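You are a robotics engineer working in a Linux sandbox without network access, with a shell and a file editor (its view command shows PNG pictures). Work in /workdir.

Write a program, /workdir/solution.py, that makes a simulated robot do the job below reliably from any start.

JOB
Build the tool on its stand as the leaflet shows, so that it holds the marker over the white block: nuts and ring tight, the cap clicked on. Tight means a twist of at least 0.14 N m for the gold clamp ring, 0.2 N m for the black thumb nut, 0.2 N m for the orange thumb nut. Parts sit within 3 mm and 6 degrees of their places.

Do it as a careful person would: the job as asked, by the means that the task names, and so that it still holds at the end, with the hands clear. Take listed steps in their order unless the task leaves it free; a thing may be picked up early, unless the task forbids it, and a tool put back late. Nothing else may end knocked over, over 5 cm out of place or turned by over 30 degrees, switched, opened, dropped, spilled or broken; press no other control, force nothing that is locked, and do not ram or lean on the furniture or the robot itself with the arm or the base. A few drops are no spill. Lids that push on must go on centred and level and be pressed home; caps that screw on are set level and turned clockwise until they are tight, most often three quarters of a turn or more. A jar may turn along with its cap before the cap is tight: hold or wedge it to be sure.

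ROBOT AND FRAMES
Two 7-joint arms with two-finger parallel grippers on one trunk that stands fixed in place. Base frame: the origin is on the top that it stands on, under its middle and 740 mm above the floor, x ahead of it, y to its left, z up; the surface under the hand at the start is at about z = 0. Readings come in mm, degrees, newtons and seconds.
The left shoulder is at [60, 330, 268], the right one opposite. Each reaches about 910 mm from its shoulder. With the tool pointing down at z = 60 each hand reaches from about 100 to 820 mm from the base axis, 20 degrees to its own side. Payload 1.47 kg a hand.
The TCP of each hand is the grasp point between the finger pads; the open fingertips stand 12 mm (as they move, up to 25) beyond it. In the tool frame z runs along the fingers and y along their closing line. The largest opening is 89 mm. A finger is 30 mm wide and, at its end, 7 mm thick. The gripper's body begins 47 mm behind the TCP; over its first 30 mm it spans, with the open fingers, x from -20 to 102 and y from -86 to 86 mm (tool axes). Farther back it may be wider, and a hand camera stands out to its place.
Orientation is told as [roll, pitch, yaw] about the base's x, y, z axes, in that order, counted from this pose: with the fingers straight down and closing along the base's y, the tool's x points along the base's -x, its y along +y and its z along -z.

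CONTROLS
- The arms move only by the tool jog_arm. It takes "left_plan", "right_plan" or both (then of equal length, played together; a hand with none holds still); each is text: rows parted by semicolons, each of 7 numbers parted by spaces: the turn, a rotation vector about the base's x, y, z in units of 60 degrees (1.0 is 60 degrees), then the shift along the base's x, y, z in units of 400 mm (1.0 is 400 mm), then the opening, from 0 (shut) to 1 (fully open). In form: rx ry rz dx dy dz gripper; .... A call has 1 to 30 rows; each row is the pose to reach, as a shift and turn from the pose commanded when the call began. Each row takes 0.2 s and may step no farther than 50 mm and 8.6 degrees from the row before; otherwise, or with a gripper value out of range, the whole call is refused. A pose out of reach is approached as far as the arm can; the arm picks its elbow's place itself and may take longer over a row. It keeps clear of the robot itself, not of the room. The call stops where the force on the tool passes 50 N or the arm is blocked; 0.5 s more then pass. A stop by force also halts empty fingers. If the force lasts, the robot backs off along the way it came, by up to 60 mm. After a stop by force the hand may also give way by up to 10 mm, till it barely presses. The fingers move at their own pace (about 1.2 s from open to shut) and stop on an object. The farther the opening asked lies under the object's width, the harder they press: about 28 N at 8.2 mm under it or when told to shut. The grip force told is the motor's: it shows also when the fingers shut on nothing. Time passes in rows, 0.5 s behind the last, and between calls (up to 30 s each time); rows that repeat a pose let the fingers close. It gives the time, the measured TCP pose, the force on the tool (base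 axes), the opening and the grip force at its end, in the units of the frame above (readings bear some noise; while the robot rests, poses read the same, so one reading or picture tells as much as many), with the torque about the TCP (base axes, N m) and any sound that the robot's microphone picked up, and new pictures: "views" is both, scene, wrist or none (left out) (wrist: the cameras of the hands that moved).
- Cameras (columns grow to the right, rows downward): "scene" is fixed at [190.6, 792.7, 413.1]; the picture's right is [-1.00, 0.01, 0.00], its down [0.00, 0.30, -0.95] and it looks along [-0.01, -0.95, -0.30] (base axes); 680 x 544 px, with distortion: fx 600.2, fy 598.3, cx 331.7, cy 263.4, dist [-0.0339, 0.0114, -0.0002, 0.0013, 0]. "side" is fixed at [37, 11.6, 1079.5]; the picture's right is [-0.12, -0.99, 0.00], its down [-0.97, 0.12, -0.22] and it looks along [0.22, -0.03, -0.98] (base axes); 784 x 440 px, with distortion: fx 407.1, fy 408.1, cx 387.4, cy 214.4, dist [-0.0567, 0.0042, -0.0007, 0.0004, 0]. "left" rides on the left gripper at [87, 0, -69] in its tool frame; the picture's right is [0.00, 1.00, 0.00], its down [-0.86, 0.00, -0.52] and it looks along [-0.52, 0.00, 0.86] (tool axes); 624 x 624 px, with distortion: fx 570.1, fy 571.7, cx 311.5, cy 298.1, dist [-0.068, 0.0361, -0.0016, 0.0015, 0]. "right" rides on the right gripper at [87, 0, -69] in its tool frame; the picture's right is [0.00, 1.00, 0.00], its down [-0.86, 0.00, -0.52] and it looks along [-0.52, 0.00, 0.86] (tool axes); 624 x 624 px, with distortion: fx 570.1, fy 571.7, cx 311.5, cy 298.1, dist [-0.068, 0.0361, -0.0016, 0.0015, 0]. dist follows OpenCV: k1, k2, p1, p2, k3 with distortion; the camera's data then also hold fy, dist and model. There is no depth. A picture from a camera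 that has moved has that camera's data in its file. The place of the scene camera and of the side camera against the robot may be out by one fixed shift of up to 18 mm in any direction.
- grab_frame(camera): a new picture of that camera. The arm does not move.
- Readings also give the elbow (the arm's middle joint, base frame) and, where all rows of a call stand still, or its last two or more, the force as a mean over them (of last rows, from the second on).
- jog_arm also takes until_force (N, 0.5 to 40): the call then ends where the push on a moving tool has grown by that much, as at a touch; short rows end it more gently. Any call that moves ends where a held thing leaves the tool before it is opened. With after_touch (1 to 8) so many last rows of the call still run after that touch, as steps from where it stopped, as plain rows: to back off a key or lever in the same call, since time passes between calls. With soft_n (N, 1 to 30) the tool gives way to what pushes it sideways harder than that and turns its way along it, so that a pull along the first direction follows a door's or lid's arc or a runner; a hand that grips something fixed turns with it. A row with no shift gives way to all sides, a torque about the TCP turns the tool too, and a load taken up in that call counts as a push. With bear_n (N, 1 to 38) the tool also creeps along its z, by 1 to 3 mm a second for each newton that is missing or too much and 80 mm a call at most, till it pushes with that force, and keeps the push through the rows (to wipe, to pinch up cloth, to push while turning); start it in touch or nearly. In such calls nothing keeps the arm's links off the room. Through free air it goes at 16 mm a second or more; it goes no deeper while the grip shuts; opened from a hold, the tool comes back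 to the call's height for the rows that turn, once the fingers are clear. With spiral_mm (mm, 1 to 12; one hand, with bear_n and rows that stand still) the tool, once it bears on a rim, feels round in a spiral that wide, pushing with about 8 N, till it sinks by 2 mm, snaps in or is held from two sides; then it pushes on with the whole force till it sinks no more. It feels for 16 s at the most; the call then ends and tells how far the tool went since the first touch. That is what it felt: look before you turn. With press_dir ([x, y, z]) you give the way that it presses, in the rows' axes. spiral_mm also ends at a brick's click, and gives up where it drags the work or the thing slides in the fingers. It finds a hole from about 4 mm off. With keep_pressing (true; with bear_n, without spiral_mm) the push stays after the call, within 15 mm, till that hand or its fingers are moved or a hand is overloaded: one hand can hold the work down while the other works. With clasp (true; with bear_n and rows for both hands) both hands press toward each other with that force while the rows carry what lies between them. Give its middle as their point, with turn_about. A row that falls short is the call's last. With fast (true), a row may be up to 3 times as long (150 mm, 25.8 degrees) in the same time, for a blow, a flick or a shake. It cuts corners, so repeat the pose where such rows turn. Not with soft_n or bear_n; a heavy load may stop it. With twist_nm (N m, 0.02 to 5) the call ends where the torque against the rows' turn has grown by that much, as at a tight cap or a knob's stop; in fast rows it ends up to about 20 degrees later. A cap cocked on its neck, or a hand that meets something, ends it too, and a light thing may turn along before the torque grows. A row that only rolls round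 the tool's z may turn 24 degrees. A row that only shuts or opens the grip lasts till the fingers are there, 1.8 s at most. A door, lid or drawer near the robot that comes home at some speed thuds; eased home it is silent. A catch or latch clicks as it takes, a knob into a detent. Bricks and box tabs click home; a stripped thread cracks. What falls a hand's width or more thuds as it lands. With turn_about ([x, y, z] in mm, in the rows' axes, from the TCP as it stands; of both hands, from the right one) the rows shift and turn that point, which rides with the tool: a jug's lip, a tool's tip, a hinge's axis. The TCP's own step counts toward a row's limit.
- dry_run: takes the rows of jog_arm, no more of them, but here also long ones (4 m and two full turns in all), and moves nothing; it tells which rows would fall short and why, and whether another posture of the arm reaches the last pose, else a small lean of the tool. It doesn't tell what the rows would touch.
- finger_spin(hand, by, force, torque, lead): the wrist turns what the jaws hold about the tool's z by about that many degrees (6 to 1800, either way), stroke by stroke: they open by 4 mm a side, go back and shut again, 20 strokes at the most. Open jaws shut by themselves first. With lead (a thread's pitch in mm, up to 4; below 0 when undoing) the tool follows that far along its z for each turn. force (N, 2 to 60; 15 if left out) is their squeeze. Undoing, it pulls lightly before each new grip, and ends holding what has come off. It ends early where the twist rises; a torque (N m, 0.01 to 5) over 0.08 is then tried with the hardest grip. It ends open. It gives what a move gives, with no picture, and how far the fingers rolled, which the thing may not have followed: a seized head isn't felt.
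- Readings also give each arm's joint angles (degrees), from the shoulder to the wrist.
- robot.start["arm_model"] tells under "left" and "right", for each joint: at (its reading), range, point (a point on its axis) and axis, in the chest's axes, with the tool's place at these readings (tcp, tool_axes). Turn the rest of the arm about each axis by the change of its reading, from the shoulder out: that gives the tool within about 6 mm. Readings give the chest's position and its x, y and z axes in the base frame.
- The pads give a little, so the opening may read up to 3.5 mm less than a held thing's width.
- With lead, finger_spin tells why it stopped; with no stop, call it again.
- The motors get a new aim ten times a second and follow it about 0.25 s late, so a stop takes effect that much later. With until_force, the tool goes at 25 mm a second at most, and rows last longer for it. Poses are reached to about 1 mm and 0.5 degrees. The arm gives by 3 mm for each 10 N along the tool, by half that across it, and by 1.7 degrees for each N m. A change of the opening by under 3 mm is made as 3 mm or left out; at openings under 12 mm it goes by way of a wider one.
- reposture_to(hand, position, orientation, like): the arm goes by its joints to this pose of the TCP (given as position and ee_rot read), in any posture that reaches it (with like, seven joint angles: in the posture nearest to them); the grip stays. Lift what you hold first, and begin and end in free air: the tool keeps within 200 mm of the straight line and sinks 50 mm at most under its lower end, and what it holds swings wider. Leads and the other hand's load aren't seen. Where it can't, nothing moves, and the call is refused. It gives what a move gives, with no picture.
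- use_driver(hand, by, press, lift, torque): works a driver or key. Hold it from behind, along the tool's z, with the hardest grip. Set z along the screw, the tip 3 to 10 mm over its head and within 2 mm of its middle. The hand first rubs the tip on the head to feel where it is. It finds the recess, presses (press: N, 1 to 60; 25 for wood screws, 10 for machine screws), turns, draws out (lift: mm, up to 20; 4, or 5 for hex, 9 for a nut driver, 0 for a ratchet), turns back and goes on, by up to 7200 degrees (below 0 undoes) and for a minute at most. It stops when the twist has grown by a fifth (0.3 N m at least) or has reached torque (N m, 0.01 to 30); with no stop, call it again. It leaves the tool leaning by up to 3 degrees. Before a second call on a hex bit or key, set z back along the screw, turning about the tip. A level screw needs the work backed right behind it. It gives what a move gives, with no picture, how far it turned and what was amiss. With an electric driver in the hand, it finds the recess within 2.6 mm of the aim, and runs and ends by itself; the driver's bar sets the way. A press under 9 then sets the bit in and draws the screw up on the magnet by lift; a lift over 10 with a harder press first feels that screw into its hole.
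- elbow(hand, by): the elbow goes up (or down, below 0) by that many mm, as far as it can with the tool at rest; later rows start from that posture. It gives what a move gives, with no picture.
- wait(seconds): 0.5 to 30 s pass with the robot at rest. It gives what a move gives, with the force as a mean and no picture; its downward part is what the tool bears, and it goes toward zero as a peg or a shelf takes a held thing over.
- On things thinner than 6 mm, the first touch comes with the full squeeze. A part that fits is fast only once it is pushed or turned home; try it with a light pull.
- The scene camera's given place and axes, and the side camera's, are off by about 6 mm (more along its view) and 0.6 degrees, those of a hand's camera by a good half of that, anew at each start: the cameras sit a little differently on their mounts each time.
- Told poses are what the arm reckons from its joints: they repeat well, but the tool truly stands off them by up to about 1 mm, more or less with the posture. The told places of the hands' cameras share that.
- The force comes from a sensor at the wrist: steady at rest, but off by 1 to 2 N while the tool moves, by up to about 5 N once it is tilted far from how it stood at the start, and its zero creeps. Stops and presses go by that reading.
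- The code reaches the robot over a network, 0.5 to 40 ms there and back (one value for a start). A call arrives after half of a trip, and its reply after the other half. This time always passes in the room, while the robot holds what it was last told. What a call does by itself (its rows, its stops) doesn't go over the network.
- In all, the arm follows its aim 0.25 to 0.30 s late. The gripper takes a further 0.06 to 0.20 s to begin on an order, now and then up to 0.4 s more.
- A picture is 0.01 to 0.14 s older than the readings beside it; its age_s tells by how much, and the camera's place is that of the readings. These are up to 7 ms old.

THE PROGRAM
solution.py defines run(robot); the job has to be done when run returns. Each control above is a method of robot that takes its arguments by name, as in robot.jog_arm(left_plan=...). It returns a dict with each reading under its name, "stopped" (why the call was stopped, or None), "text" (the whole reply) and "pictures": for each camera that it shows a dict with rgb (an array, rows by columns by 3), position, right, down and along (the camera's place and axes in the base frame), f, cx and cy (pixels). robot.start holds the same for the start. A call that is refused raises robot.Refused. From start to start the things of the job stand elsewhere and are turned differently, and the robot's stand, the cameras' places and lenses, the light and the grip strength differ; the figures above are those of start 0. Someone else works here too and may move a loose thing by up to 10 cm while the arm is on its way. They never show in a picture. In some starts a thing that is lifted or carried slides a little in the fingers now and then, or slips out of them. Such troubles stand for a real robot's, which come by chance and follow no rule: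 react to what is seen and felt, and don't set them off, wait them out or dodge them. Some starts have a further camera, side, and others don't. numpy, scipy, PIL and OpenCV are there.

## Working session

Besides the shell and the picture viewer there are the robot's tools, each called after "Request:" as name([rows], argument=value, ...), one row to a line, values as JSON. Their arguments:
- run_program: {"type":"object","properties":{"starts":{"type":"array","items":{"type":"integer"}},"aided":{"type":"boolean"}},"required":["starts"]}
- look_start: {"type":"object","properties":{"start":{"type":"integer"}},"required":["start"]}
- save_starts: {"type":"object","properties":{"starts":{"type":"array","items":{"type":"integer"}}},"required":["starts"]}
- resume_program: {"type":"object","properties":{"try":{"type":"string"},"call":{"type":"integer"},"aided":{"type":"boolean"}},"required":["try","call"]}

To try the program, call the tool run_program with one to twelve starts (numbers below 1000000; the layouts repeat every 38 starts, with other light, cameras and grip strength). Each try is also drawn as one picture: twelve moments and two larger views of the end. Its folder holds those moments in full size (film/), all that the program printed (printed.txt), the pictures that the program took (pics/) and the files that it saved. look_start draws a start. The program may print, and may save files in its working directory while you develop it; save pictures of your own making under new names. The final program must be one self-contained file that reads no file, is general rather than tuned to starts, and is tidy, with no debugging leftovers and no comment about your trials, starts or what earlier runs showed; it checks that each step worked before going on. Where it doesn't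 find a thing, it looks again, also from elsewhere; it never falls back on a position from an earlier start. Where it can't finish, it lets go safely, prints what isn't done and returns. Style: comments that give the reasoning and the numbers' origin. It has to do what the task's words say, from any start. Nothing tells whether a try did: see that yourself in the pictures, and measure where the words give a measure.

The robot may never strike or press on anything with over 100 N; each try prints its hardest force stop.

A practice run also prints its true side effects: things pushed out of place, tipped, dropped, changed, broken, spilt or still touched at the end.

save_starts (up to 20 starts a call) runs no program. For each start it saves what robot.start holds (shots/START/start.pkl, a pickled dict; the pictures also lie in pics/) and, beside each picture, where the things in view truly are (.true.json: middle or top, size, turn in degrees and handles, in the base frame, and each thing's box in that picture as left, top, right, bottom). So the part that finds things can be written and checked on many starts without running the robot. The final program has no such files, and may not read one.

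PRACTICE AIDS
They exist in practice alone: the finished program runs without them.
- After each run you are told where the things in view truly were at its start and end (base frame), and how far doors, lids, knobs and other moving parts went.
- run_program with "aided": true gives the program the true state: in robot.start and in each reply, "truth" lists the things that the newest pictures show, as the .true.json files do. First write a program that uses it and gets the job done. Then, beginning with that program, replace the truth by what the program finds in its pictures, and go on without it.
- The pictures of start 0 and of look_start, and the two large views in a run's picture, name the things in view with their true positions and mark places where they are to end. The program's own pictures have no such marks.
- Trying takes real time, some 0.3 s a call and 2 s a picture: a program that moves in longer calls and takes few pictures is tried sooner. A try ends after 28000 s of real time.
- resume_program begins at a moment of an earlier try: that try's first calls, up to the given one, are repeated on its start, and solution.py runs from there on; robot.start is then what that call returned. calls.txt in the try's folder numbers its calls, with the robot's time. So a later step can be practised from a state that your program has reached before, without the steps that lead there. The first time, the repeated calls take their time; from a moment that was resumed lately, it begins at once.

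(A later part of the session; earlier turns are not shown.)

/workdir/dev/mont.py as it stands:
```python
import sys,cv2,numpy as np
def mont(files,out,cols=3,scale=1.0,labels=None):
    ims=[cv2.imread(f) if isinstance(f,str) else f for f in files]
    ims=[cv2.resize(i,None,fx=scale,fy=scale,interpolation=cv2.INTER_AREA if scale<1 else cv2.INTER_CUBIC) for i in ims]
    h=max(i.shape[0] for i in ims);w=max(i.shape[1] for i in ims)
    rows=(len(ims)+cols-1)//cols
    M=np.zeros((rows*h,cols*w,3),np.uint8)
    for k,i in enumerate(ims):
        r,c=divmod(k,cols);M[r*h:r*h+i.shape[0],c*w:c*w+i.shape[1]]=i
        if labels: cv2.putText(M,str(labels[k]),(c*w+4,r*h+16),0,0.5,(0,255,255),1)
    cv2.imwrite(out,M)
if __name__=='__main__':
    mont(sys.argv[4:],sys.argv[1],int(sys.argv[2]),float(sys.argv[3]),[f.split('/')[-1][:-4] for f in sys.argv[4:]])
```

View /workdir/view/a.png

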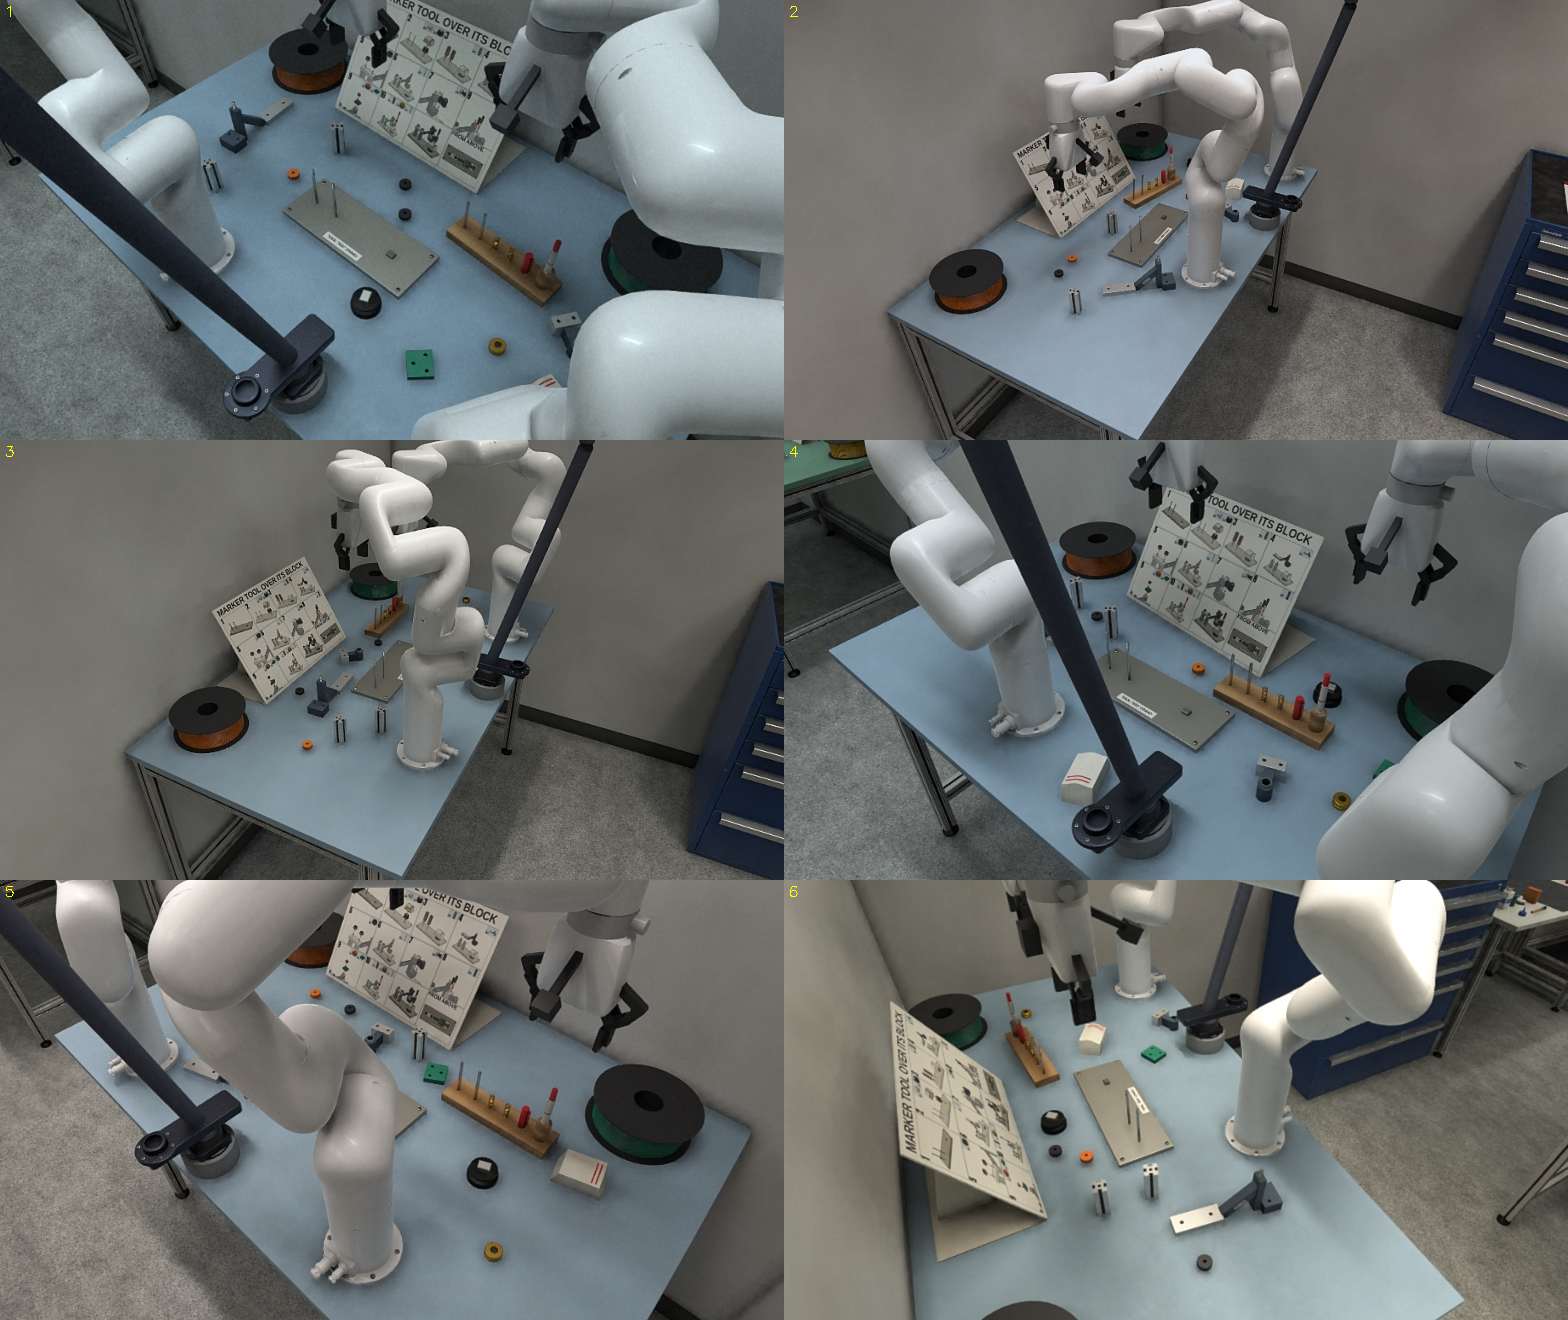

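```bash
cd /workdir; cat > dev/base.py <<'E'
import numpy as np, cv2, pickle
from scipy.spatial.transform import Rotation as Rot
R0=np.diag([-1.,1.,-1.])
def rot_of(rpy): return Rot.from_euler('xyz',rpy,degrees=True).as_matrix()@R0
CAM_P=np.array([87.,0,-69]); CAM_R=np.array([[0,1,0],[-0.8551,0,-0.5184],[-0.5184,0,0.8551]]).T
class Bot:
    def __init__(s,robot):
        s.r=robot; s.last=robot.start
        s.cmd={h:s.meas(h) for h in('left','right')}
        s.grip={h:min(1.,robot.start[h+'_grip_width']/88.8) for h in('left','right')}
        s.n=0
    def meas(s,h): return np.array(s.last[h+'_position'],float),rot_of(s.last[h+'_ee_rot'])
    def rows(s,h,p,R,g,step=45,astep=8):
        p0,Ra=s.cmd[h]; d=np.array(p,float)-p0; rv=Rot.from_matrix(R@Ra.T).as_rotvec(degrees=True)
        n=int(max(1,np.ceil(np.linalg.norm(d)/step),np.ceil(np.linalg.norm(rv)/astep)))
        return [np.r_[rv*k/n/60,d*k/n/400,g] for k in range(1,n+1)]
    def move(s,h,p=None,R=None,g=None,step=45,astep=8,hold=0,**kw):
        p=s.cmd[h][0] if p is None else np.array(p,float); R=s.cmd[h][1] if R is None else R
        g=s.grip[h] if g is None else g
        rows=s.rows(h,p,R,g,step,astep); rows+=[rows[-1]]*hold
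        assert len(rows)<=30
        txt=';'.join(' '.join('%.5f'%v for v in r) for r in rows)
        kw.setdefault('views','none')
        s.last=s.r.jog_arm(**{h+'_plan':txt},**kw); s.grip[h]=g
        s.cmd[h]=(p,R) if not s.last['stopped'] else s.meas(h)
        if s.last['stopped']: print('STOP',s.last['stopped'])
        return s.last
    def shot(s,cam,name):
        r=s.r.grab_frame(camera=cam); p=r['pictures'][cam]
        pickle.dump(dict(pic=p,truth=r.get('truth'),read={k:v for k,v in r.items() if k not in('pictures','truth')}),open(name+'.pkl','wb'))
        return p
def look_pose(cam,target,yaw=None):
    cam=np.array(cam,float); a=np.array(target,float)-cam; a/=np.linalg.norm(a)
    if yaw is None: yaw=np.degrees(np.arctan2(a[1],a[0]))
    r=np.array([-np.sin(np.radians(yaw)),np.cos(np.radians(yaw)),0]); r-=a*(r@a); r/=np.linalg.norm(r)
    C=np.c_[r,np.cross(a,r),a]; R=Rot.from_matrix(C@CAM_R.T).as_matrix()
    return cam-R@CAM_P,R
E
cat > dev/e1.py <<'E'
def run(robot):
    b=Bot(robot)
    print(robot.start.get('truth'))
    p,R=look_pose((270,0,400),(570,0,120)); print(p)
    r=b.move('left',p,R); print(r['text']); b.shot('left','l0')
    k=1
    for zc,xc in((170,590),(80,530)):
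      for y in (100,0,-100):
        t=np.array([xc,y,zc]); p,R=look_pose(t+np.array([-0.72,0,0.69])*230,t); print(p)
        r=b.move('left',p,R); b.shot('left','l%d'%k); k+=1
E
cat dev/base.py dev/e1.py > solution.py
```

```text
(no output)
```

Request:
run_program(starts=[0], aided=true)

```text
start 0: the program ran to its end; ended at 11 s after 14 calls; force stops 0; side effects: none; picture: runs/003_start0/film.png
truly, at the start (base frame, mm): block mount middle [251.0, -329.0, 17.0], turned -27.0 degrees; white sample block middle [76.0, -109.0, 21.0], turned 161.0 degrees; profile post middle [388.0, 150.0, 38.0], turned -132.0 degrees; profile post middle [155.0, 217.0, 38.0], turned 3.0 degrees; tool body middle [297.0, 252.0, 54.0], turned 91.0 degrees; guide rod middle [426.0, -237.0, 52.0], turned -91.0 degrees; coil spring middle [426.0, -311.0, 37.0], turned -91.0 degrees; guide rod middle [425.0, -277.0, 52.0], turned -91.0 degrees; coil spring middle [425.0, -346.0, 37.0], turned -91.0 degrees; marker carriage middle [590.0, -248.0, 18.0], turned -66.0 degrees; green spring plate middle [242.0, -509.0, 6.0], turned -84.0 degrees; tracing marker middle [424.0, -421.0, 84.0], turned -91.0 degrees; black thumb nut middle [381.0, 13.0, 8.0], turned 177.0 degrees; black thumb nut middle [397.0, -104.0, 8.0], turned -133.0 degrees; orange thumb nut middle [159.0, -12.0, 8.0], turned 122.0 degrees; gold clamp ring middle [151.0, -204.0, 8.0], turned 133.0 degrees
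truly, at the end (base frame, mm): block mount middle [251.0, -329.0, 17.0], turned -27.0 degrees; white sample block middle [76.0, -109.0, 21.0], turned 161.0 degrees; profile post middle [388.0, 150.0, 38.0], turned -132.0 degrees; profile post middle [155.0, 217.0, 38.0], turned 3.0 degrees; tool body middle [297.0, 252.0, 54.0], turned 91.0 degrees; guide rod middle [426.0, -237.0, 52.0], turned -91.0 degrees; coil spring middle [426.0, -311.0, 37.0], turned -91.0 degrees; guide rod middle [425.0, -277.0, 52.0], turned -91.0 degrees; coil spring middle [425.0, -346.0, 37.0], turned -91.0 degrees; marker carriage middle [590.0, -248.0, 18.0], turned -66.0 degrees; green spring plate middle [242.0, -509.0, 6.0], turned -84.0 degrees; tracing marker middle [424.0, -421.0, 84.0], turned -91.0 degrees; black thumb nut middle [381.0, 13.0, 8.0], turned 177.0 degrees; black thumb nut middle [397.0, -104.0, 8.0], turned -133.0 degrees; orange thumb nut middle [159.0, -12.0, 8.0], turned 122.0 degrees; gold clamp ring middle [151.0, -204.0, 8.0], turned 133.0 degrees
 95.0], 'yaw': -91.0, 'tilt': 3, 'foot_top_z': [4.0, 99.0]}, {'name': 'coil spring', 'centre': [426.0, -311.0, 37.0], 'size': [11.0, 11.0, 34.0], 'yaw': -91.0, 'tilt': 0, 'foot_top_z': [20.0, 54.0]}, {'name': 'guide rod', 'centre': [425.0, -277.0, 52.0], 'size': [6.0, 6.0, 95.0], 'yaw': -91.0, 'tilt': 3, 'foot_top_z': [4.0, 99.0]}, {'name': 'coil spring', 'centre': [425.0, -346.0, 37.0], 'size': [11.0, 11.0, 34.0], 'yaw': -91.0, 'tilt': 0, 'foot_top_z': [20.0, 54.0]}, {'name': 'marker carriage', 'centre': [590.0, -248.0, 18.0], 'size': [73.0, 48.0, 36.0], 'yaw': -66.0, 'tilt': 0, 'foot_top_z': [0.0, 36.0]}, {'name': 'green spring plate', 'centre': [242.0, -509.0, 6.0], 'size': [44.0, 48.0, 12.0], 'yaw': -84.0, 'tilt':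 0, 'foot_top_z': [0.0, 12.0]}, {'name': 'tracing marker', 'centre': [424.0, -421.0, 84.0], 'size': [14.0, 14.0, 122.0], 'yaw': -91.0, 'tilt': 0, 'foot_top_z': [23.0, 145.0]}, {'name': 'black thumb nut', 'centre': [381.0, 13.0, 8.0], 'size': [26.0, 26.0, 15.0], 'yaw': 177.0, 'tilt': 0, 'foot_top_z': [0.0, 15.0]}, {'name': 'black thumb nut', 'centre': [397.0, -104.0, 8.0], 'size': [26.0, 26.0, 15.0], 'yaw': -133.0, 'tilt': 0, 'foot_top_z': [0.0, 15.0]}, {'name': 'orange thumb nut', 'centre': [159.0, -12.0, 8.0], 'size': [26.0, 26.0, 15.0], 'yaw': 122.0, 'tilt': 0, 'foot_top_z': [0.0, 15.0]}, {'name': 'gold clamp ring', 'centre': [151.0, -204.0, 8.0], 'size': [28.0, 28.0, 15.0], 'yaw': 133.0, 'tilt': 0, 'foot_top_z': [0.0, 15.0]}]
[372.46210771   0.         357.20377956]
time_s: 1.4
left_position: [372.3, 0.2, 357.2]
left_ee_rot: [-0.2, -15.9, 0.0]
left_force: [0.1, -0.1, 0.2]
left_torque: [0.01, 0.03, 0.01]
left_grip_width: 88.8
left_gripper_force: 0.1
left_joint angles: [33.0, -13.9, 17.1, 113.2, -8.5, 69.8, -127.8]
left_elbow: [33.0, 329.0, 565.1]
right_position: [370.0, -422.4, 392.5]
right_ee_rot: [0.0, 0.0, 0.0]
right_force: [0.2, -0.1, 0.1]
right_torque: [0.02, 0.03, 0.0]
right_grip_width: 88.8
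right_gripper_force: 0.0
right_joint angles: [-59.1, -33.8, 28.2, 115.8, 15.3, 94.7, 146.1]
right_elbow: [17.0, -210.0, 537.0]
left joints allow a turn about the tool's z of: [50.0, -350.0]
chest position: [-0.1, -0.2, 268.0]
chest axes: [[1.0, 0.0, 0.0], [0.0, 1.0, 0.0], [0.0, 0.0, 1.0]]
[526.2884768  100.         284.55548396]
[5.26288477e+02 8.93154089e-15 2.84555484e+02]
[ 526.2884768  -100.          284.55548396]
[466.2884768  100.         194.55548396]
[4.66288477e+02 8.93154089e-15 1.94555484e+02]
[ 466.2884768  -100.          194.55548396]
```

```bash
cd /workdir; ls -R runs/003_start0 | head -60; cat runs/003_start0/calls.txt; python3 - <<'E'
import cv2,glob
for f in sorted(glob.glob('runs/003_start0/pics/*left.png')): print(f)
import sys;sys.path.insert(0,'dev')
from mont import mont
import pickle
ims=[cv2.rotate(pickle.load(open(f'runs/003_start0/l{k}.pkl','rb'))['pic']['rgb'][:,:,::-1],cv2.ROTATE_180) for k in range(7)]
mont(ims[:1],'view/a.png',1,2.0)
mont(ims[1:4],'view/b.png',3,1.0)
mont(ims[4:],'view/c.png',3,1.0)
E
```

```text
runs/003_start0:
calls.txt
film
film.png
l0.pkl
l1.pkl
l2.pkl
l3.pkl
l4.pkl
l5.pkl
l6.pkl
pics
printed.txt
solution.py

runs/003_start0/film:
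00_0s.png
01_0s.png
02_0s.png
03_7s.png
04_7s.png
05_7s.png
06_7s.png
07_7s.png
08_7s.png
09_11s.png
10_11s.png
11_11s.png

runs/003_start0/pics:
000_left.json
000_left.png
000_right.json
000_right.png
000_scene.json
000_scene.png
000_side.json
000_side.png
002_left.json
002_left.png
004_left.json
004_left.png
006_left.json
006_left.png
009_left.json
009_left.png
011_left.json
011_left.png
013_left.json
013_left.png
015_left.json
015_left.png
1 1.4 s jog_arm
2 1.4 s grab_frame
3 3.7 s jog_arm
4 3.7 s grab_frame
5 5.0 s jog_arm
6 5.0 s grab_frame
7 6.9 s jog_arm
8 6.9 s grab_frame
9 8.7 s jog_arm
10 8.7 s grab_frame
11 9.8 s jog_arm
12 9.8 s grab_frame
13 11.1 s jog_arm
14 11.1 s grab_frame
runs/003_start0/pics/000_left.png
runs/003_start0/pics/002_left.png
runs/003_start0/pics/004_left.png
runs/003_start0/pics/006_left.png
runs/003_start0/pics/009_left.png
runs/003_start0/pics/011_left.png
runs/003_start0/pics/013_left.png
runs/003_start0/pics/015_left.png
```

View /workdir/view/a.png

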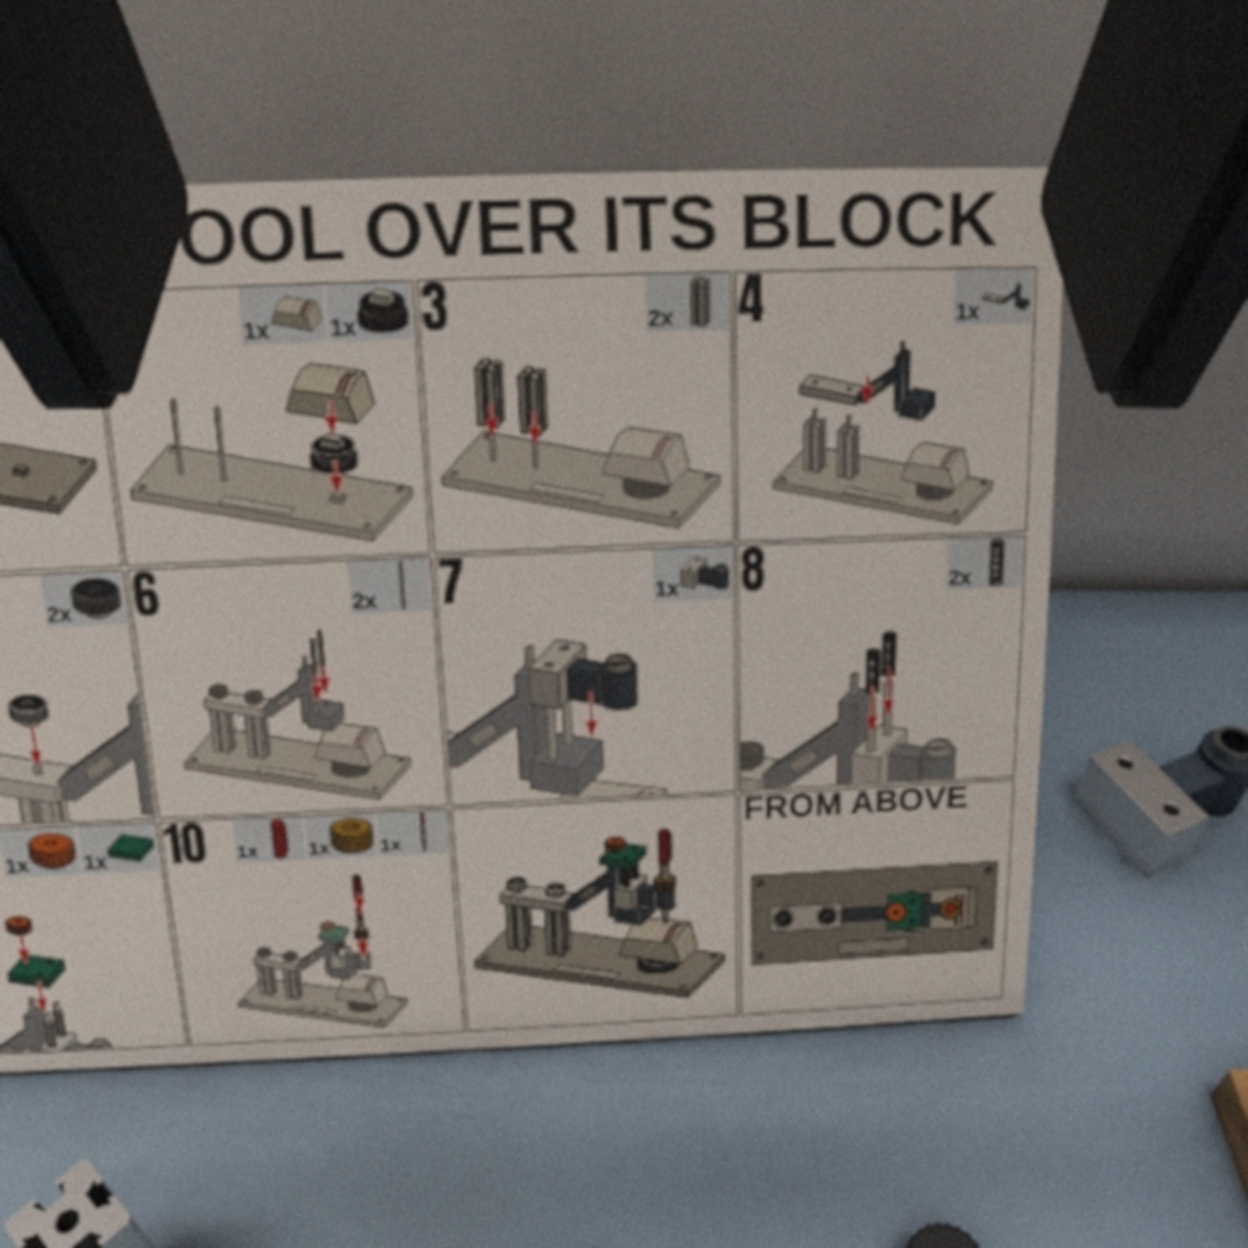

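View /workdir/view/b.png

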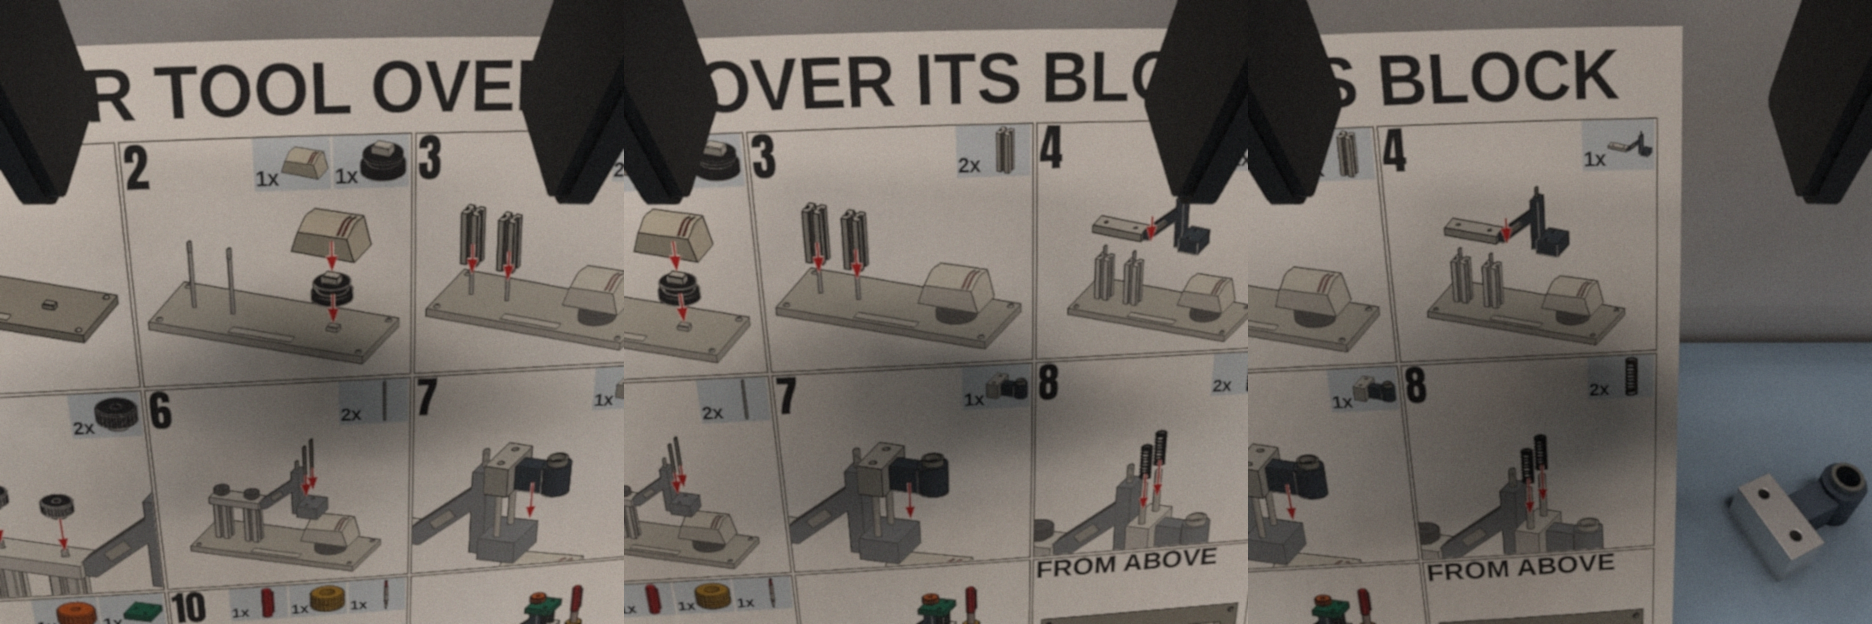

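View /workdir/view/c.png

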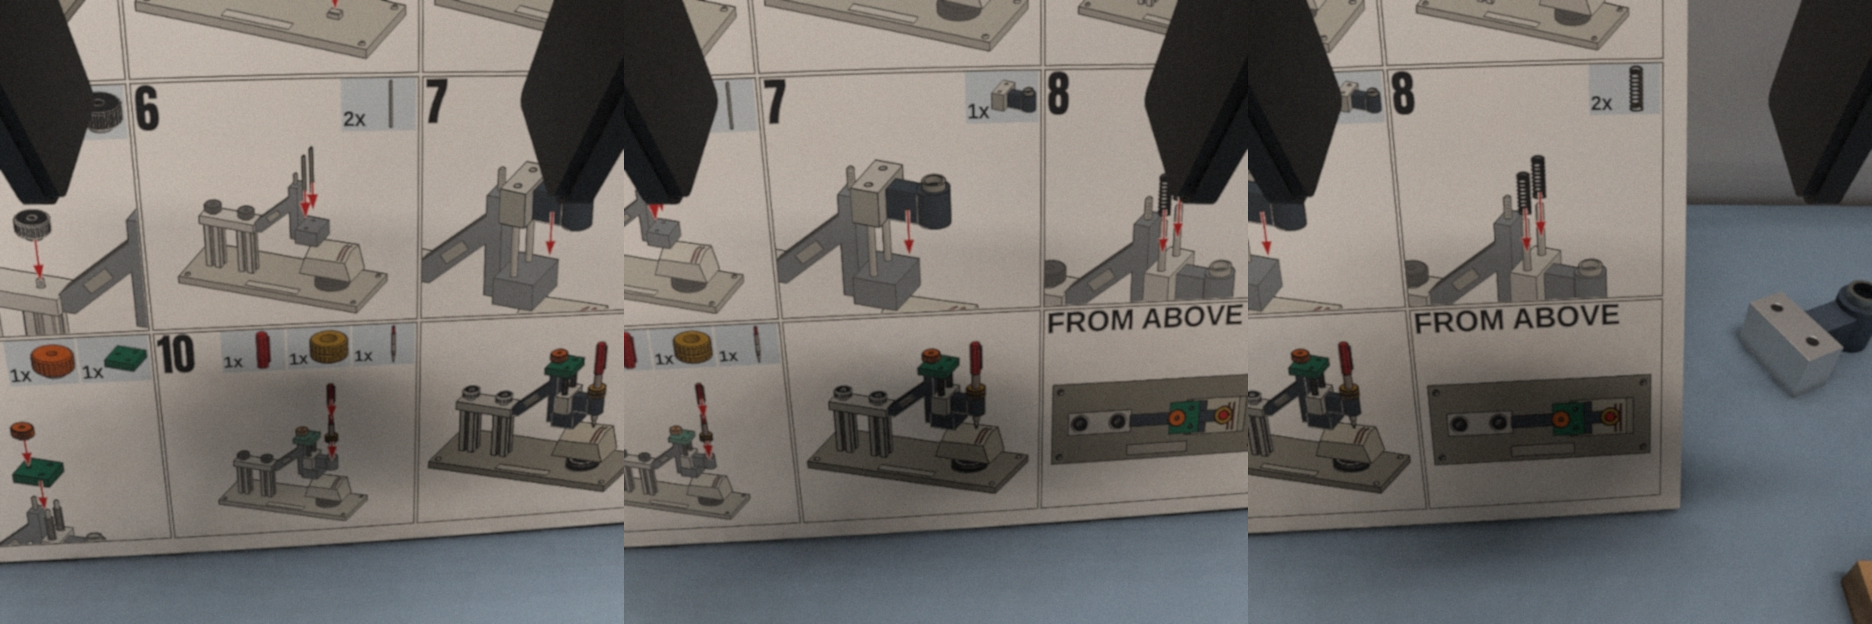

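```bash
cd /workdir; cat > dev/e2.py <<'E'
def long_move(b,h,p,R,via_yaw=None):
    p0,Ra=b.cmd[h]
    y0=Rot.from_matrix(Ra@R0).as_euler('xyz',degrees=True)[2]
    b.move(h,p,R)
def view(b,h,name,t,yaw,el,dist,zsafe=230):
    t=np.array(t,float)
    a=np.array([np.cos(np.radians(yaw))*np.cos(np.radians(el)),np.sin(np.radians(yaw))*np.cos(np.radians(el)),-np.sin(np.radians(el))])
    p,R=look_pose(t-a*dist,t,yaw)
    p0,Ra=b.cmd[h]
    z=max(zsafe,p[2])
    if p0[2]<z-1: b.move(h,[p0[0],p0[1],z])
    b.move(h,[p[0],p[1],z],R)
    e=np.linalg.norm(b.meas(h)[0]-[p[0],p[1],z])
    if e>5: print(name,'short',e,b.last['text']); b.cmd[h]=b.meas(h); return
    if p[2]<z-1: b.move(h,p)
    b.shot(h,name); print(name,b.last[h+'_position'],b.last[h+'_ee_rot'],b.last[h+'_joint angles'],b.last[h+'_elbow'])
def run(robot):
    b=Bot(robot)
    b.move('right',[370,-500,390])
    L='left'
    k=0
    for yaw,el,d in ((0,59,330),(0,85,330),(-45,59,330),(-90,59,330),(-135,70,330),(-45,40,330)):
        view(b,L,'plate%d'%k,(270,-50,10),yaw,el,d); k+=1
    k=0
    for yaw,el,d in ((-90,59,260),(-90,35,260),(-45,45,260),(0,59,260),(0,88,260),(0,35,230),(-135,60,260)):
        view(b,L,'body%d'%k,(297,252,50),yaw,el,d); k+=1
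    view(b,L,'body%d'%k,(297,325,60),-90,80,190); k+=1
    view(b,L,'body%d'%k,(297,180,15),-90,80,200); k+=1
    k=0
    for yaw,el,d in ((-90,85,150),(-45,50,180),(0,50,180)):
        view(b,L,'post%d'%k,(388,150,60),yaw,el,d); k+=1
    k=0
    for yaw,el,d in ((0,85,150),(0,50,160),(-60,40,160)):
        view(b,L,'nut%d'%k,(381,13,10),yaw,el,d); k+=1
    k=0
    for yaw,el,d in ((-90,85,150),(-90,50,160)):
        view(b,L,'onut%d'%k,(159,-12,10),yaw,el,d); k+=1
    view(b,L,'stud0',(260,50,60),-45,50,220)
    view(b,L,'stud1',(260,50,60),0,50,220)
    view(b,L,'peg0',(280,-140,10),0,85,160)
    view(b,L,'peg1',(280,-140,10),-45,45,170)
    b.move(L,b.cmd[L][0]+[0,0,200]); b.move(L,[400,350,380],R0)
    L='right'
    k=0
    for yaw,el,d in ((0,59,330),(0,85,330),(45,59,330),(90,59,330),(135,70,330),(45,40,330)):
        view(b,L,'rplate%d'%k,(270,-50,10),yaw,el,d); k+=1
    for nm,t,vs in (('block',(76,-109,25),((135,59,210),(135,88,200),(90,59,210))),
                    ('ring',(151,-204,10),((90,85,150),(90,55,160))),
                    ('mount',(251,-329,20),((90,85,170),(90,40,180),(45,55,180))),
                    ('green',(242,-509,8),((90,85,170),(45,50,180),(0,60,180))),
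                    ('carr',(590,-248,25),((60,88,190),(60,55,200),(90,45,200))),
                    ('rack',(425,-330,50),((0,59,300),(0,88,300),(0,30,280),(45,45,280))),
                    ('rods',(425,-270,50),((0,35,200),(0,80,200))),
                    ('mark',(425,-400,70),((0,30,210),(0,80,210)))):
        for k,(yaw,el,d) in enumerate(vs): view(b,L,nm+str(k),t,yaw,el,d)
E
cat dev/base.py dev/e2.py > solution.py
```

```text
(no output)
```

Request:
run_program(starts=[0], aided=true)

```text
start 0: the program ran to its end; ended at 196 s after 177 calls; force stops 1, the hardest at 50 N; side effects: none; picture: runs/004_start0/film.png
truly, at the start (base frame, mm): block mount middle [251.0, -329.0, 17.0], turned -27.0 degrees; white sample block middle [76.0, -109.0, 21.0], turned 161.0 degrees; profile post middle [388.0, 150.0, 38.0], turned -132.0 degrees; profile post middle [155.0, 217.0, 38.0], turned 3.0 degrees; tool body middle [297.0, 252.0, 54.0], turned 91.0 degrees; guide rod middle [426.0, -237.0, 52.0], turned -91.0 degrees; coil spring middle [426.0, -311.0, 37.0], turned -91.0 degrees; guide rod middle [425.0, -277.0, 52.0], turned -91.0 degrees; coil spring middle [425.0, -346.0, 37.0], turned -91.0 degrees; marker carriage middle [590.0, -248.0, 18.0], turned -66.0 degrees; green spring plate middle [242.0, -509.0, 6.0], turned -84.0 degrees; tracing marker middle [424.0, -421.0, 84.0], turned -91.0 degrees; black thumb nut middle [381.0, 13.0, 8.0], turned 177.0 degrees; black thumb nut middle [397.0, -104.0, 8.0], turned -133.0 degrees; orange thumb nut middle [159.0, -12.0, 8.0], turned 122.0 degrees; gold clamp ring middle [151.0, -204.0, 8.0], turned 133.0 degrees
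truly, at the end (base frame, mm): block mount middle [251.0, -329.0, 17.0], turned -27.0 degrees; white sample block middle [76.0, -109.0, 21.0], turned 161.0 degrees; profile post middle [388.0, 150.0, 38.0], turned -132.0 degrees; profile post middle [155.0, 217.0, 38.0], turned 3.0 degrees; tool body middle [297.0, 252.0, 54.0], turned 91.0 degrees; guide rod middle [426.0, -237.0, 52.0], turned -91.0 degrees; coil spring middle [426.0, -311.0, 37.0], turned -91.0 degrees; guide rod middle [425.0, -277.0, 52.0], turned -91.0 degrees; coil spring middle [425.0, -346.0, 37.0], turned -91.0 degrees; marker carriage middle [590.0, -248.0, 18.0], turned -66.0 degrees; green spring plate middle [242.0, -509.0, 6.0], turned -84.0 degrees; tracing marker middle [424.0, -421.0, 84.0], turned -91.0 degrees; black thumb nut middle [381.0, 13.0, 8.0], turned 177.0 degrees; black thumb nut middle [397.0, -104.0, 8.0], turned -133.0 degrees; orange thumb nut middle [159.0, -12.0, 8.0], turned 122.0 degrees; gold clamp ring middle [151.0, -204.0, 8.0], turned 133.0 degrees
4.6, 15.9, -8.9, 116.0, 6.7, 46.6, 121.4] [188.0, -305.0, 535.9]
carr2 [588.6, -286.8, 116.1] [0.0, -13.4, 90.0] [6.8, 19.4, -7.3, 112.0, 20.6, 50.7, 76.4] [206.0, -319.1, 526.9]
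rack0 short 5.208770246774548 time_s: 169.3
left_position: [400.4, 350.5, 380.3]
left_ee_rot: [-0.1, -0.3, 0.2]
left_force: [0.2, 0.1, 0.3]
left_torque: [0.0, 0.02, 0.0]
left_grip_width: 88.8
left_gripper_force: 0.0
left_joint angles: [80.5, -53.6, -45.9, 113.3, -37.1, 106.0, -142.7]
left_elbow: [62.0, 547.9, 471.0]
right_position: [355.4, -327.9, 233.4]
right_ee_rot: [0.1, 0.6, -0.1]
right_force: [0.1, 0.1, 0.5]
right_torque: [-0.01, 0.03, 0.0]
right_grip_width: 88.8
right_gripper_force: 0.1
right_joint angles: [-10.1, -35.3, 8.9, 147.0, 5.5, 68.7, 175.2]
right_elbow: [-63.9, -299.9, 537.0]
right joints allow a turn about the tool's z of: [70.0, -360.0]
chest position: [-0.1, -0.2, 268.0]
chest axes: [[1.0, 0.0, 0.0], [0.0, 1.0, 0.0], [0.0, 0.0, 1.0]]
stops so far: 1, the hardest at 50 N
rack1 [456.8, -330.2, 247.5] [-0.1, 29.4, 0.1] [-122.7, -21.8, 112.9, 99.8, 13.6, 101.0, 165.5] [170.0, -248.0, 532.0]
rack2 [292.2, -330.4, 211.3] [-0.4, -28.6, 0.2] [-37.7, -101.9, 30.4, 177.8, 47.2, 80.4, 144.0] [-158.0, -128.1, 252.0]
rack3 short 40.51345159817485 time_s: 178.2
left_position: [400.4, 350.5, 380.3]
left_ee_rot: [-0.1, -0.3, 0.2]
left_force: [0.1, 0.1, 0.1]
left_torque: [-0.01, 0.02, 0.0]
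left_grip_width: 88.8
left_gripper_force: 0.1
left_joint angles: [80.5, -53.6, -45.8, 113.4, -37.1, 105.9, -142.7]
left_elbow: [62.1, 548.0, 471.1]
right_position: [357.3, -399.1, 270.5]
right_ee_rot: [-0.1, -13.8, 45.1]
right_force: [-0.1, 0.2, -0.2]
right_torque: [-0.04, -0.03, -0.01]
right_grip_width: 88.8
right_gripper_force: 0.0
right_joint angles: [-44.7, -41.9, 17.4, 145.2, 26.0, 73.6, 96.6]
right_elbow: [-42.0, -206.9, 519.0]
right joints allow a turn about the tool's z of: [130.0, -360.0]
chest position: [-0.1, -0.2, 268.0]
chest axes: [[1.0, 0.0, 0.0], [0.0, 1.0, 0.0], [0.0, 0.0, 1.0]]
stops so far: 1, the hardest at 50 N
rods0 [368.3, -269.9, 136.6] [0.0, -23.4, -0.1] [-18.0, -47.0, 44.9, 172.2, 49.2, 30.0, 162.3] [-107.9, -236.0, 495.1]
rods1 [445.9, -270.1, 151.8] [-0.3, 21.3, -0.1] [-99.7, -33.6, 97.3, 117.9, 30.4, 83.2, 161.8] [140.2, -173.2, 507.9]
mark0 [352.2, -400.7, 157.6] [0.0, -28.4, -0.1] [-42.2, -56.8, 33.9, 175.3, 59.4, 41.2, 123.4] [-84.0, -160.1, 465.0]
mark1 [444.1, -400.4, 181.4] [0.0, 21.4, -0.2] [-42.2, 6.0, 34.7, 117.2, -6.0, 79.3, 175.4] [133.8, -357.0, 555.0]
```

```bash
cd /workdir; grep -v -E '^(left|right|chest|stops)[_ ]' runs/004_start0/printed.txt; cat > dev/show.py <<'E'
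import sys,pickle,cv2
sys.path.insert(0,'/workdir/dev')
from mont import mont
run=sys.argv[1]; cols=int(sys.argv[2]); sc=float(sys.argv[3]); names=sys.argv[5:]
import glob,os
fs=[f for n in names for f in sorted(glob.glob(f'{run}/{n}.pkl'))]
ims=[cv2.rotate(pickle.load(open(f,'rb'))['pic']['rgb'][:,:,::-1],cv2.ROTATE_180) for f in fs]
mont(ims,sys.argv[4],cols,sc,[os.path.basename(f)[:-4] for f in fs])
E
python3 dev/show.py runs/004_start0 3 1 view/a.png 'plate*'; python3 dev/show.py runs/004_start0 3 1 view/b.png 'body*'
```

```text
plate0 [186.5, -49.7, 223.4] [0.1, 0.2, 0.1] [42.1, -14.4, 27.5, 131.0, 7.6, 62.2, -114.7] [23.0, 331.1, 563.0]
plate1 [288.7, -50.0, 238.2] [0.0, 26.2, 0.0] [34.0, 8.0, 15.6, 106.1, 17.7, 83.9, -134.9] [127.1, 267.1, 551.0]
plate2 [211.5, 8.8, 223.2] [0.1, 0.3, -45.0] [42.2, -23.1, 20.5, 139.0, 8.8, 63.4, -167.9] [-4.1, 363.2, 557.3]
plate3 [269.7, 33.7, 223.4] [0.0, 0.3, -90.0] [135.7, -56.4, -61.5, 133.7, -47.3, 84.9, -174.0] [256.8, 458.2, 451.0]
plate4 short 30.479899541337467 time_s: 14.8
plate5 [164.5, 54.8, 185.4] [0.0, -18.5, -44.9] [147.8, -90.1, -51.6, 160.5, -72.0, 100.6, -96.2] [330.0, 451.1, 300.1]
body0 short 8.678360643715774 time_s: 20.9
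body1 short 66.0237270318285 time_s: 21.6
body2 [238.1, 311.1, 187.6] [-0.1, -13.5, -45.1] [64.4, -115.4, -40.7, 170.0, -47.3, 109.6, -169.7] [-31.0, 599.1, 178.1]
body3 [250.3, 252.6, 203.3] [0.3, 0.4, -0.2] [69.1, -71.3, -35.2, 160.8, -32.9, 87.6, -122.0] [-6.0, 587.0, 403.0]
body4 [330.7, 252.7, 207.4] [0.0, 29.4, -0.1] [94.4, -42.6, -70.3, 129.7, -21.5, 94.4, -137.4] [122.9, 511.0, 495.9]
body5 [216.7, 251.3, 165.0] [0.1, -23.4, 0.1] [96.8, -116.2, -25.9, 181.2, -51.7, 116.0, -93.8] [117.2, 609.0, 181.1]
body6 short 110.29090980843553 time_s: 37.0
body7 short 90.3861986690631 time_s: 38.4
body8 short 30.2006651476512 time_s: 42.3
post0 [386.7, 115.8, 108.9] [0.2, 26.4, -90.0] [153.8, -88.6, -76.4, 120.0, -79.5, 127.3, -174.2] [345.1, 413.2, 286.9]
post1 [373.3, 163.4, 143.1] [0.2, -8.8, -45.2] [115.1, -96.5, -67.4, 147.6, -79.8, 100.6, -142.6] [228.3, 575.2, 255.1]
post2 [367.8, 150.5, 143.2] [0.0, -8.8, 0.1] [117.9, -82.0, -68.3, 146.8, -76.2, 94.3, -93.4] [237.9, 561.1, 328.0]
nut0 [414.5, 12.4, 59.1] [0.0, 26.4, -0.1] [156.4, -84.7, -91.2, 99.4, -59.4, 94.5, -103.9] [348.0, 398.9, 294.0]
nut1 [373.1, 12.8, 76.5] [0.1, -8.7, 0.0] [147.4, -71.0, -87.6, 131.6, -82.8, 80.7, -80.5] [320.9, 434.9, 366.0]
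nut2 [370.2, 28.5, 75.1] [0.1, -18.5, -59.9] [131.2, -90.9, -85.9, 143.7, -98.1, 78.1, -144.1] [291.9, 515.9, 266.9]
onut0 short 19.94282366107519 time_s: 69.8
onut1 [158.8, -5.2, 78.0] [-0.3, -8.7, -89.8] [141.4, -33.3, -76.8, 155.9, -53.4, 36.3, -160.0] [210.0, 384.0, 519.9]
stud0 [228.1, 82.6, 173.4] [-0.2, -8.8, -44.8] [105.9, -54.2, -46.1, 158.6, -45.2, 63.9, -132.5] [156.0, 528.0, 469.0]
stud1 [214.7, 50.4, 172.9] [0.2, -8.8, 0.1] [102.4, -34.6, -34.7, 152.8, -32.6, 58.5, -89.8] [117.0, 450.9, 534.1]
peg0 [314.3, -139.7, 68.8] [-0.1, 26.2, 0.0] [88.9, 46.0, -47.4, 92.5, 51.0, 82.1, -154.8] [102.9, 95.0, 445.9]
peg1 [266.3, -126.0, 84.1] [0.2, -13.9, -45.0] [115.7, 18.0, -47.6, 132.6, 17.8, 23.4, -169.6] [40.9, 201.2, 536.2]
rplate0 short 54.29237733003168 time_s: 96.9
rplate1 short 95.46283411201145 time_s: 97.6
rplate2 [211.1, -109.4, 223.6] [0.0, 0.0, 45.2] [-25.4, -83.7, 49.4, 146.8, 51.4, 105.2, 134.9] [-183.0, -171.0, 333.8]
rplate3 [269.5, -133.7, 223.3] [-0.3, 0.1, 90.0] [-26.7, -67.0, 50.3, 146.1, 44.9, 89.9, 88.7] [-151.0, -179.0, 413.9]
rplate4 [299.4, -79.1, 235.9] [0.1, 11.1, 135.0] [-24.3, -57.4, 59.2, 136.2, 37.0, 79.0, 58.8] [-133.1, -193.1, 449.0]
rplate5 short 6.558089893821822 time_s: 110.0
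block0 [90.6, -124.9, 136.1] [0.1, 0.5, 135.2] [61.9, -56.0, 22.3, 172.2, 20.1, 63.6, 110.2] [-58.9, -511.2, 472.0]
block1 [52.2, -85.8, 226.2] [0.1, 27.8, 135.6] [52.3, -36.9, 45.3, 140.9, 4.8, 86.5, 130.2] [-59.1, -423.1, 525.0]
block2 short 104.2261637178935 time_s: 120.2
ring0 [150.6, -169.2, 58.4] [-0.2, 26.6, 90.0] [31.2, -20.3, 42.5, 164.1, 4.9, 56.4, 155.2] [-14.0, -333.0, 555.8]
ring1 [151.9, -203.9, 123.4] [-0.1, -3.7, 90.1] [84.6, -95.2, -41.4, 181.2, -41.2, 90.6, 175.2] [67.0, -627.1, 281.0]
mount0 short 45.11255888054498 time_s: 130.2
mount1 [250.9, -361.8, 99.1] [-0.3, -18.6, 90.3] [34.1, -98.5, -74.8, 169.3, -59.6, 93.2, 115.5] [-153.0, -536.0, 239.0]
mount2 [242.0, -337.2, 104.8] [0.0, -3.3, 45.1] [21.6, -72.5, -38.8, 180.6, -37.5, 69.0, 156.4] [-176.0, -459.0, 395.2]
green0 [241.0, -476.0, 77.1] [0.0, 26.7, 90.0] [28.5, -70.0, -60.0, 178.8, -83.3, 84.1, 122.7] [-151.7, -497.0, 393.1]
green1 [228.3, -522.1, 91.1] [-0.2, -8.5, 45.2] [13.5, -84.9, -74.7, 162.4, -67.6, 84.0, 131.0] [-211.0, -447.0, 308.2]
green2 [237.1, -509.1, 93.8] [0.0, 1.7, 0.2] [-5.4, -39.7, -45.2, 167.0, -37.2, 51.3, 162.8] [-102.0, -352.1, 517.1]
STOP stopped in row 3 (right hand): the force on the tool passed its limit at 50 N (the readings are from after the stop); the commanded pose is now the measured one
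carr0 [606.4, -220.0, 139.6] [1.4, 28.9, 60.5] [24.9, 41.3, -8.9, 73.2, -12.5, 88.4, 139.8] [274.1, -238.8, 454.1]
carr1 [577.0, -266.6, 121.0] [-0.1, -3.0, 60.2] [14.6, 15.9, -8.9, 116.0, 6.7, 46.6, 121.4] [188.0, -305.0, 535.9]
carr2 [588.6, -286.8, 116.1] [0.0, -13.4, 90.0] [6.8, 19.4, -7.3, 112.0, 20.6, 50.7, 76.4] [206.0, -319.1, 526.9]
rack0 short 5.208770246774548 time_s: 169.3
rack1 [456.8, -330.2, 247.5] [-0.1, 29.4, 0.1] [-122.7, -21.8, 112.9, 99.8, 13.6, 101.0, 165.5] [170.0, -248.0, 532.0]
rack2 [292.2, -330.4, 211.3] [-0.4, -28.6, 0.2] [-37.7, -101.9, 30.4, 177.8, 47.2, 80.4, 144.0] [-158.0, -128.1, 252.0]
rack3 short 40.51345159817485 time_s: 178.2
rods0 [368.3, -269.9, 136.6] [0.0, -23.4, -0.1] [-18.0, -47.0, 44.9, 172.2, 49.2, 30.0, 162.3] [-107.9, -236.0, 495.1]
rods1 [445.9, -270.1, 151.8] [-0.3, 21.3, -0.1] [-99.7, -33.6, 97.3, 117.9, 30.4, 83.2, 161.8] [140.2, -173.2, 507.9]
mark0 [352.2, -400.7, 157.6] [0.0, -28.4, -0.1] [-42.2, -56.8, 33.9, 175.3, 59.4, 41.2, 123.4] [-84.0, -160.1, 465.0]
mark1 [444.1, -400.4, 181.4] [0.0, 21.4, -0.2] [-42.2, 6.0, 34.7, 117.2, -6.0, 79.3, 175.4] [133.8, -357.0, 555.0]
```

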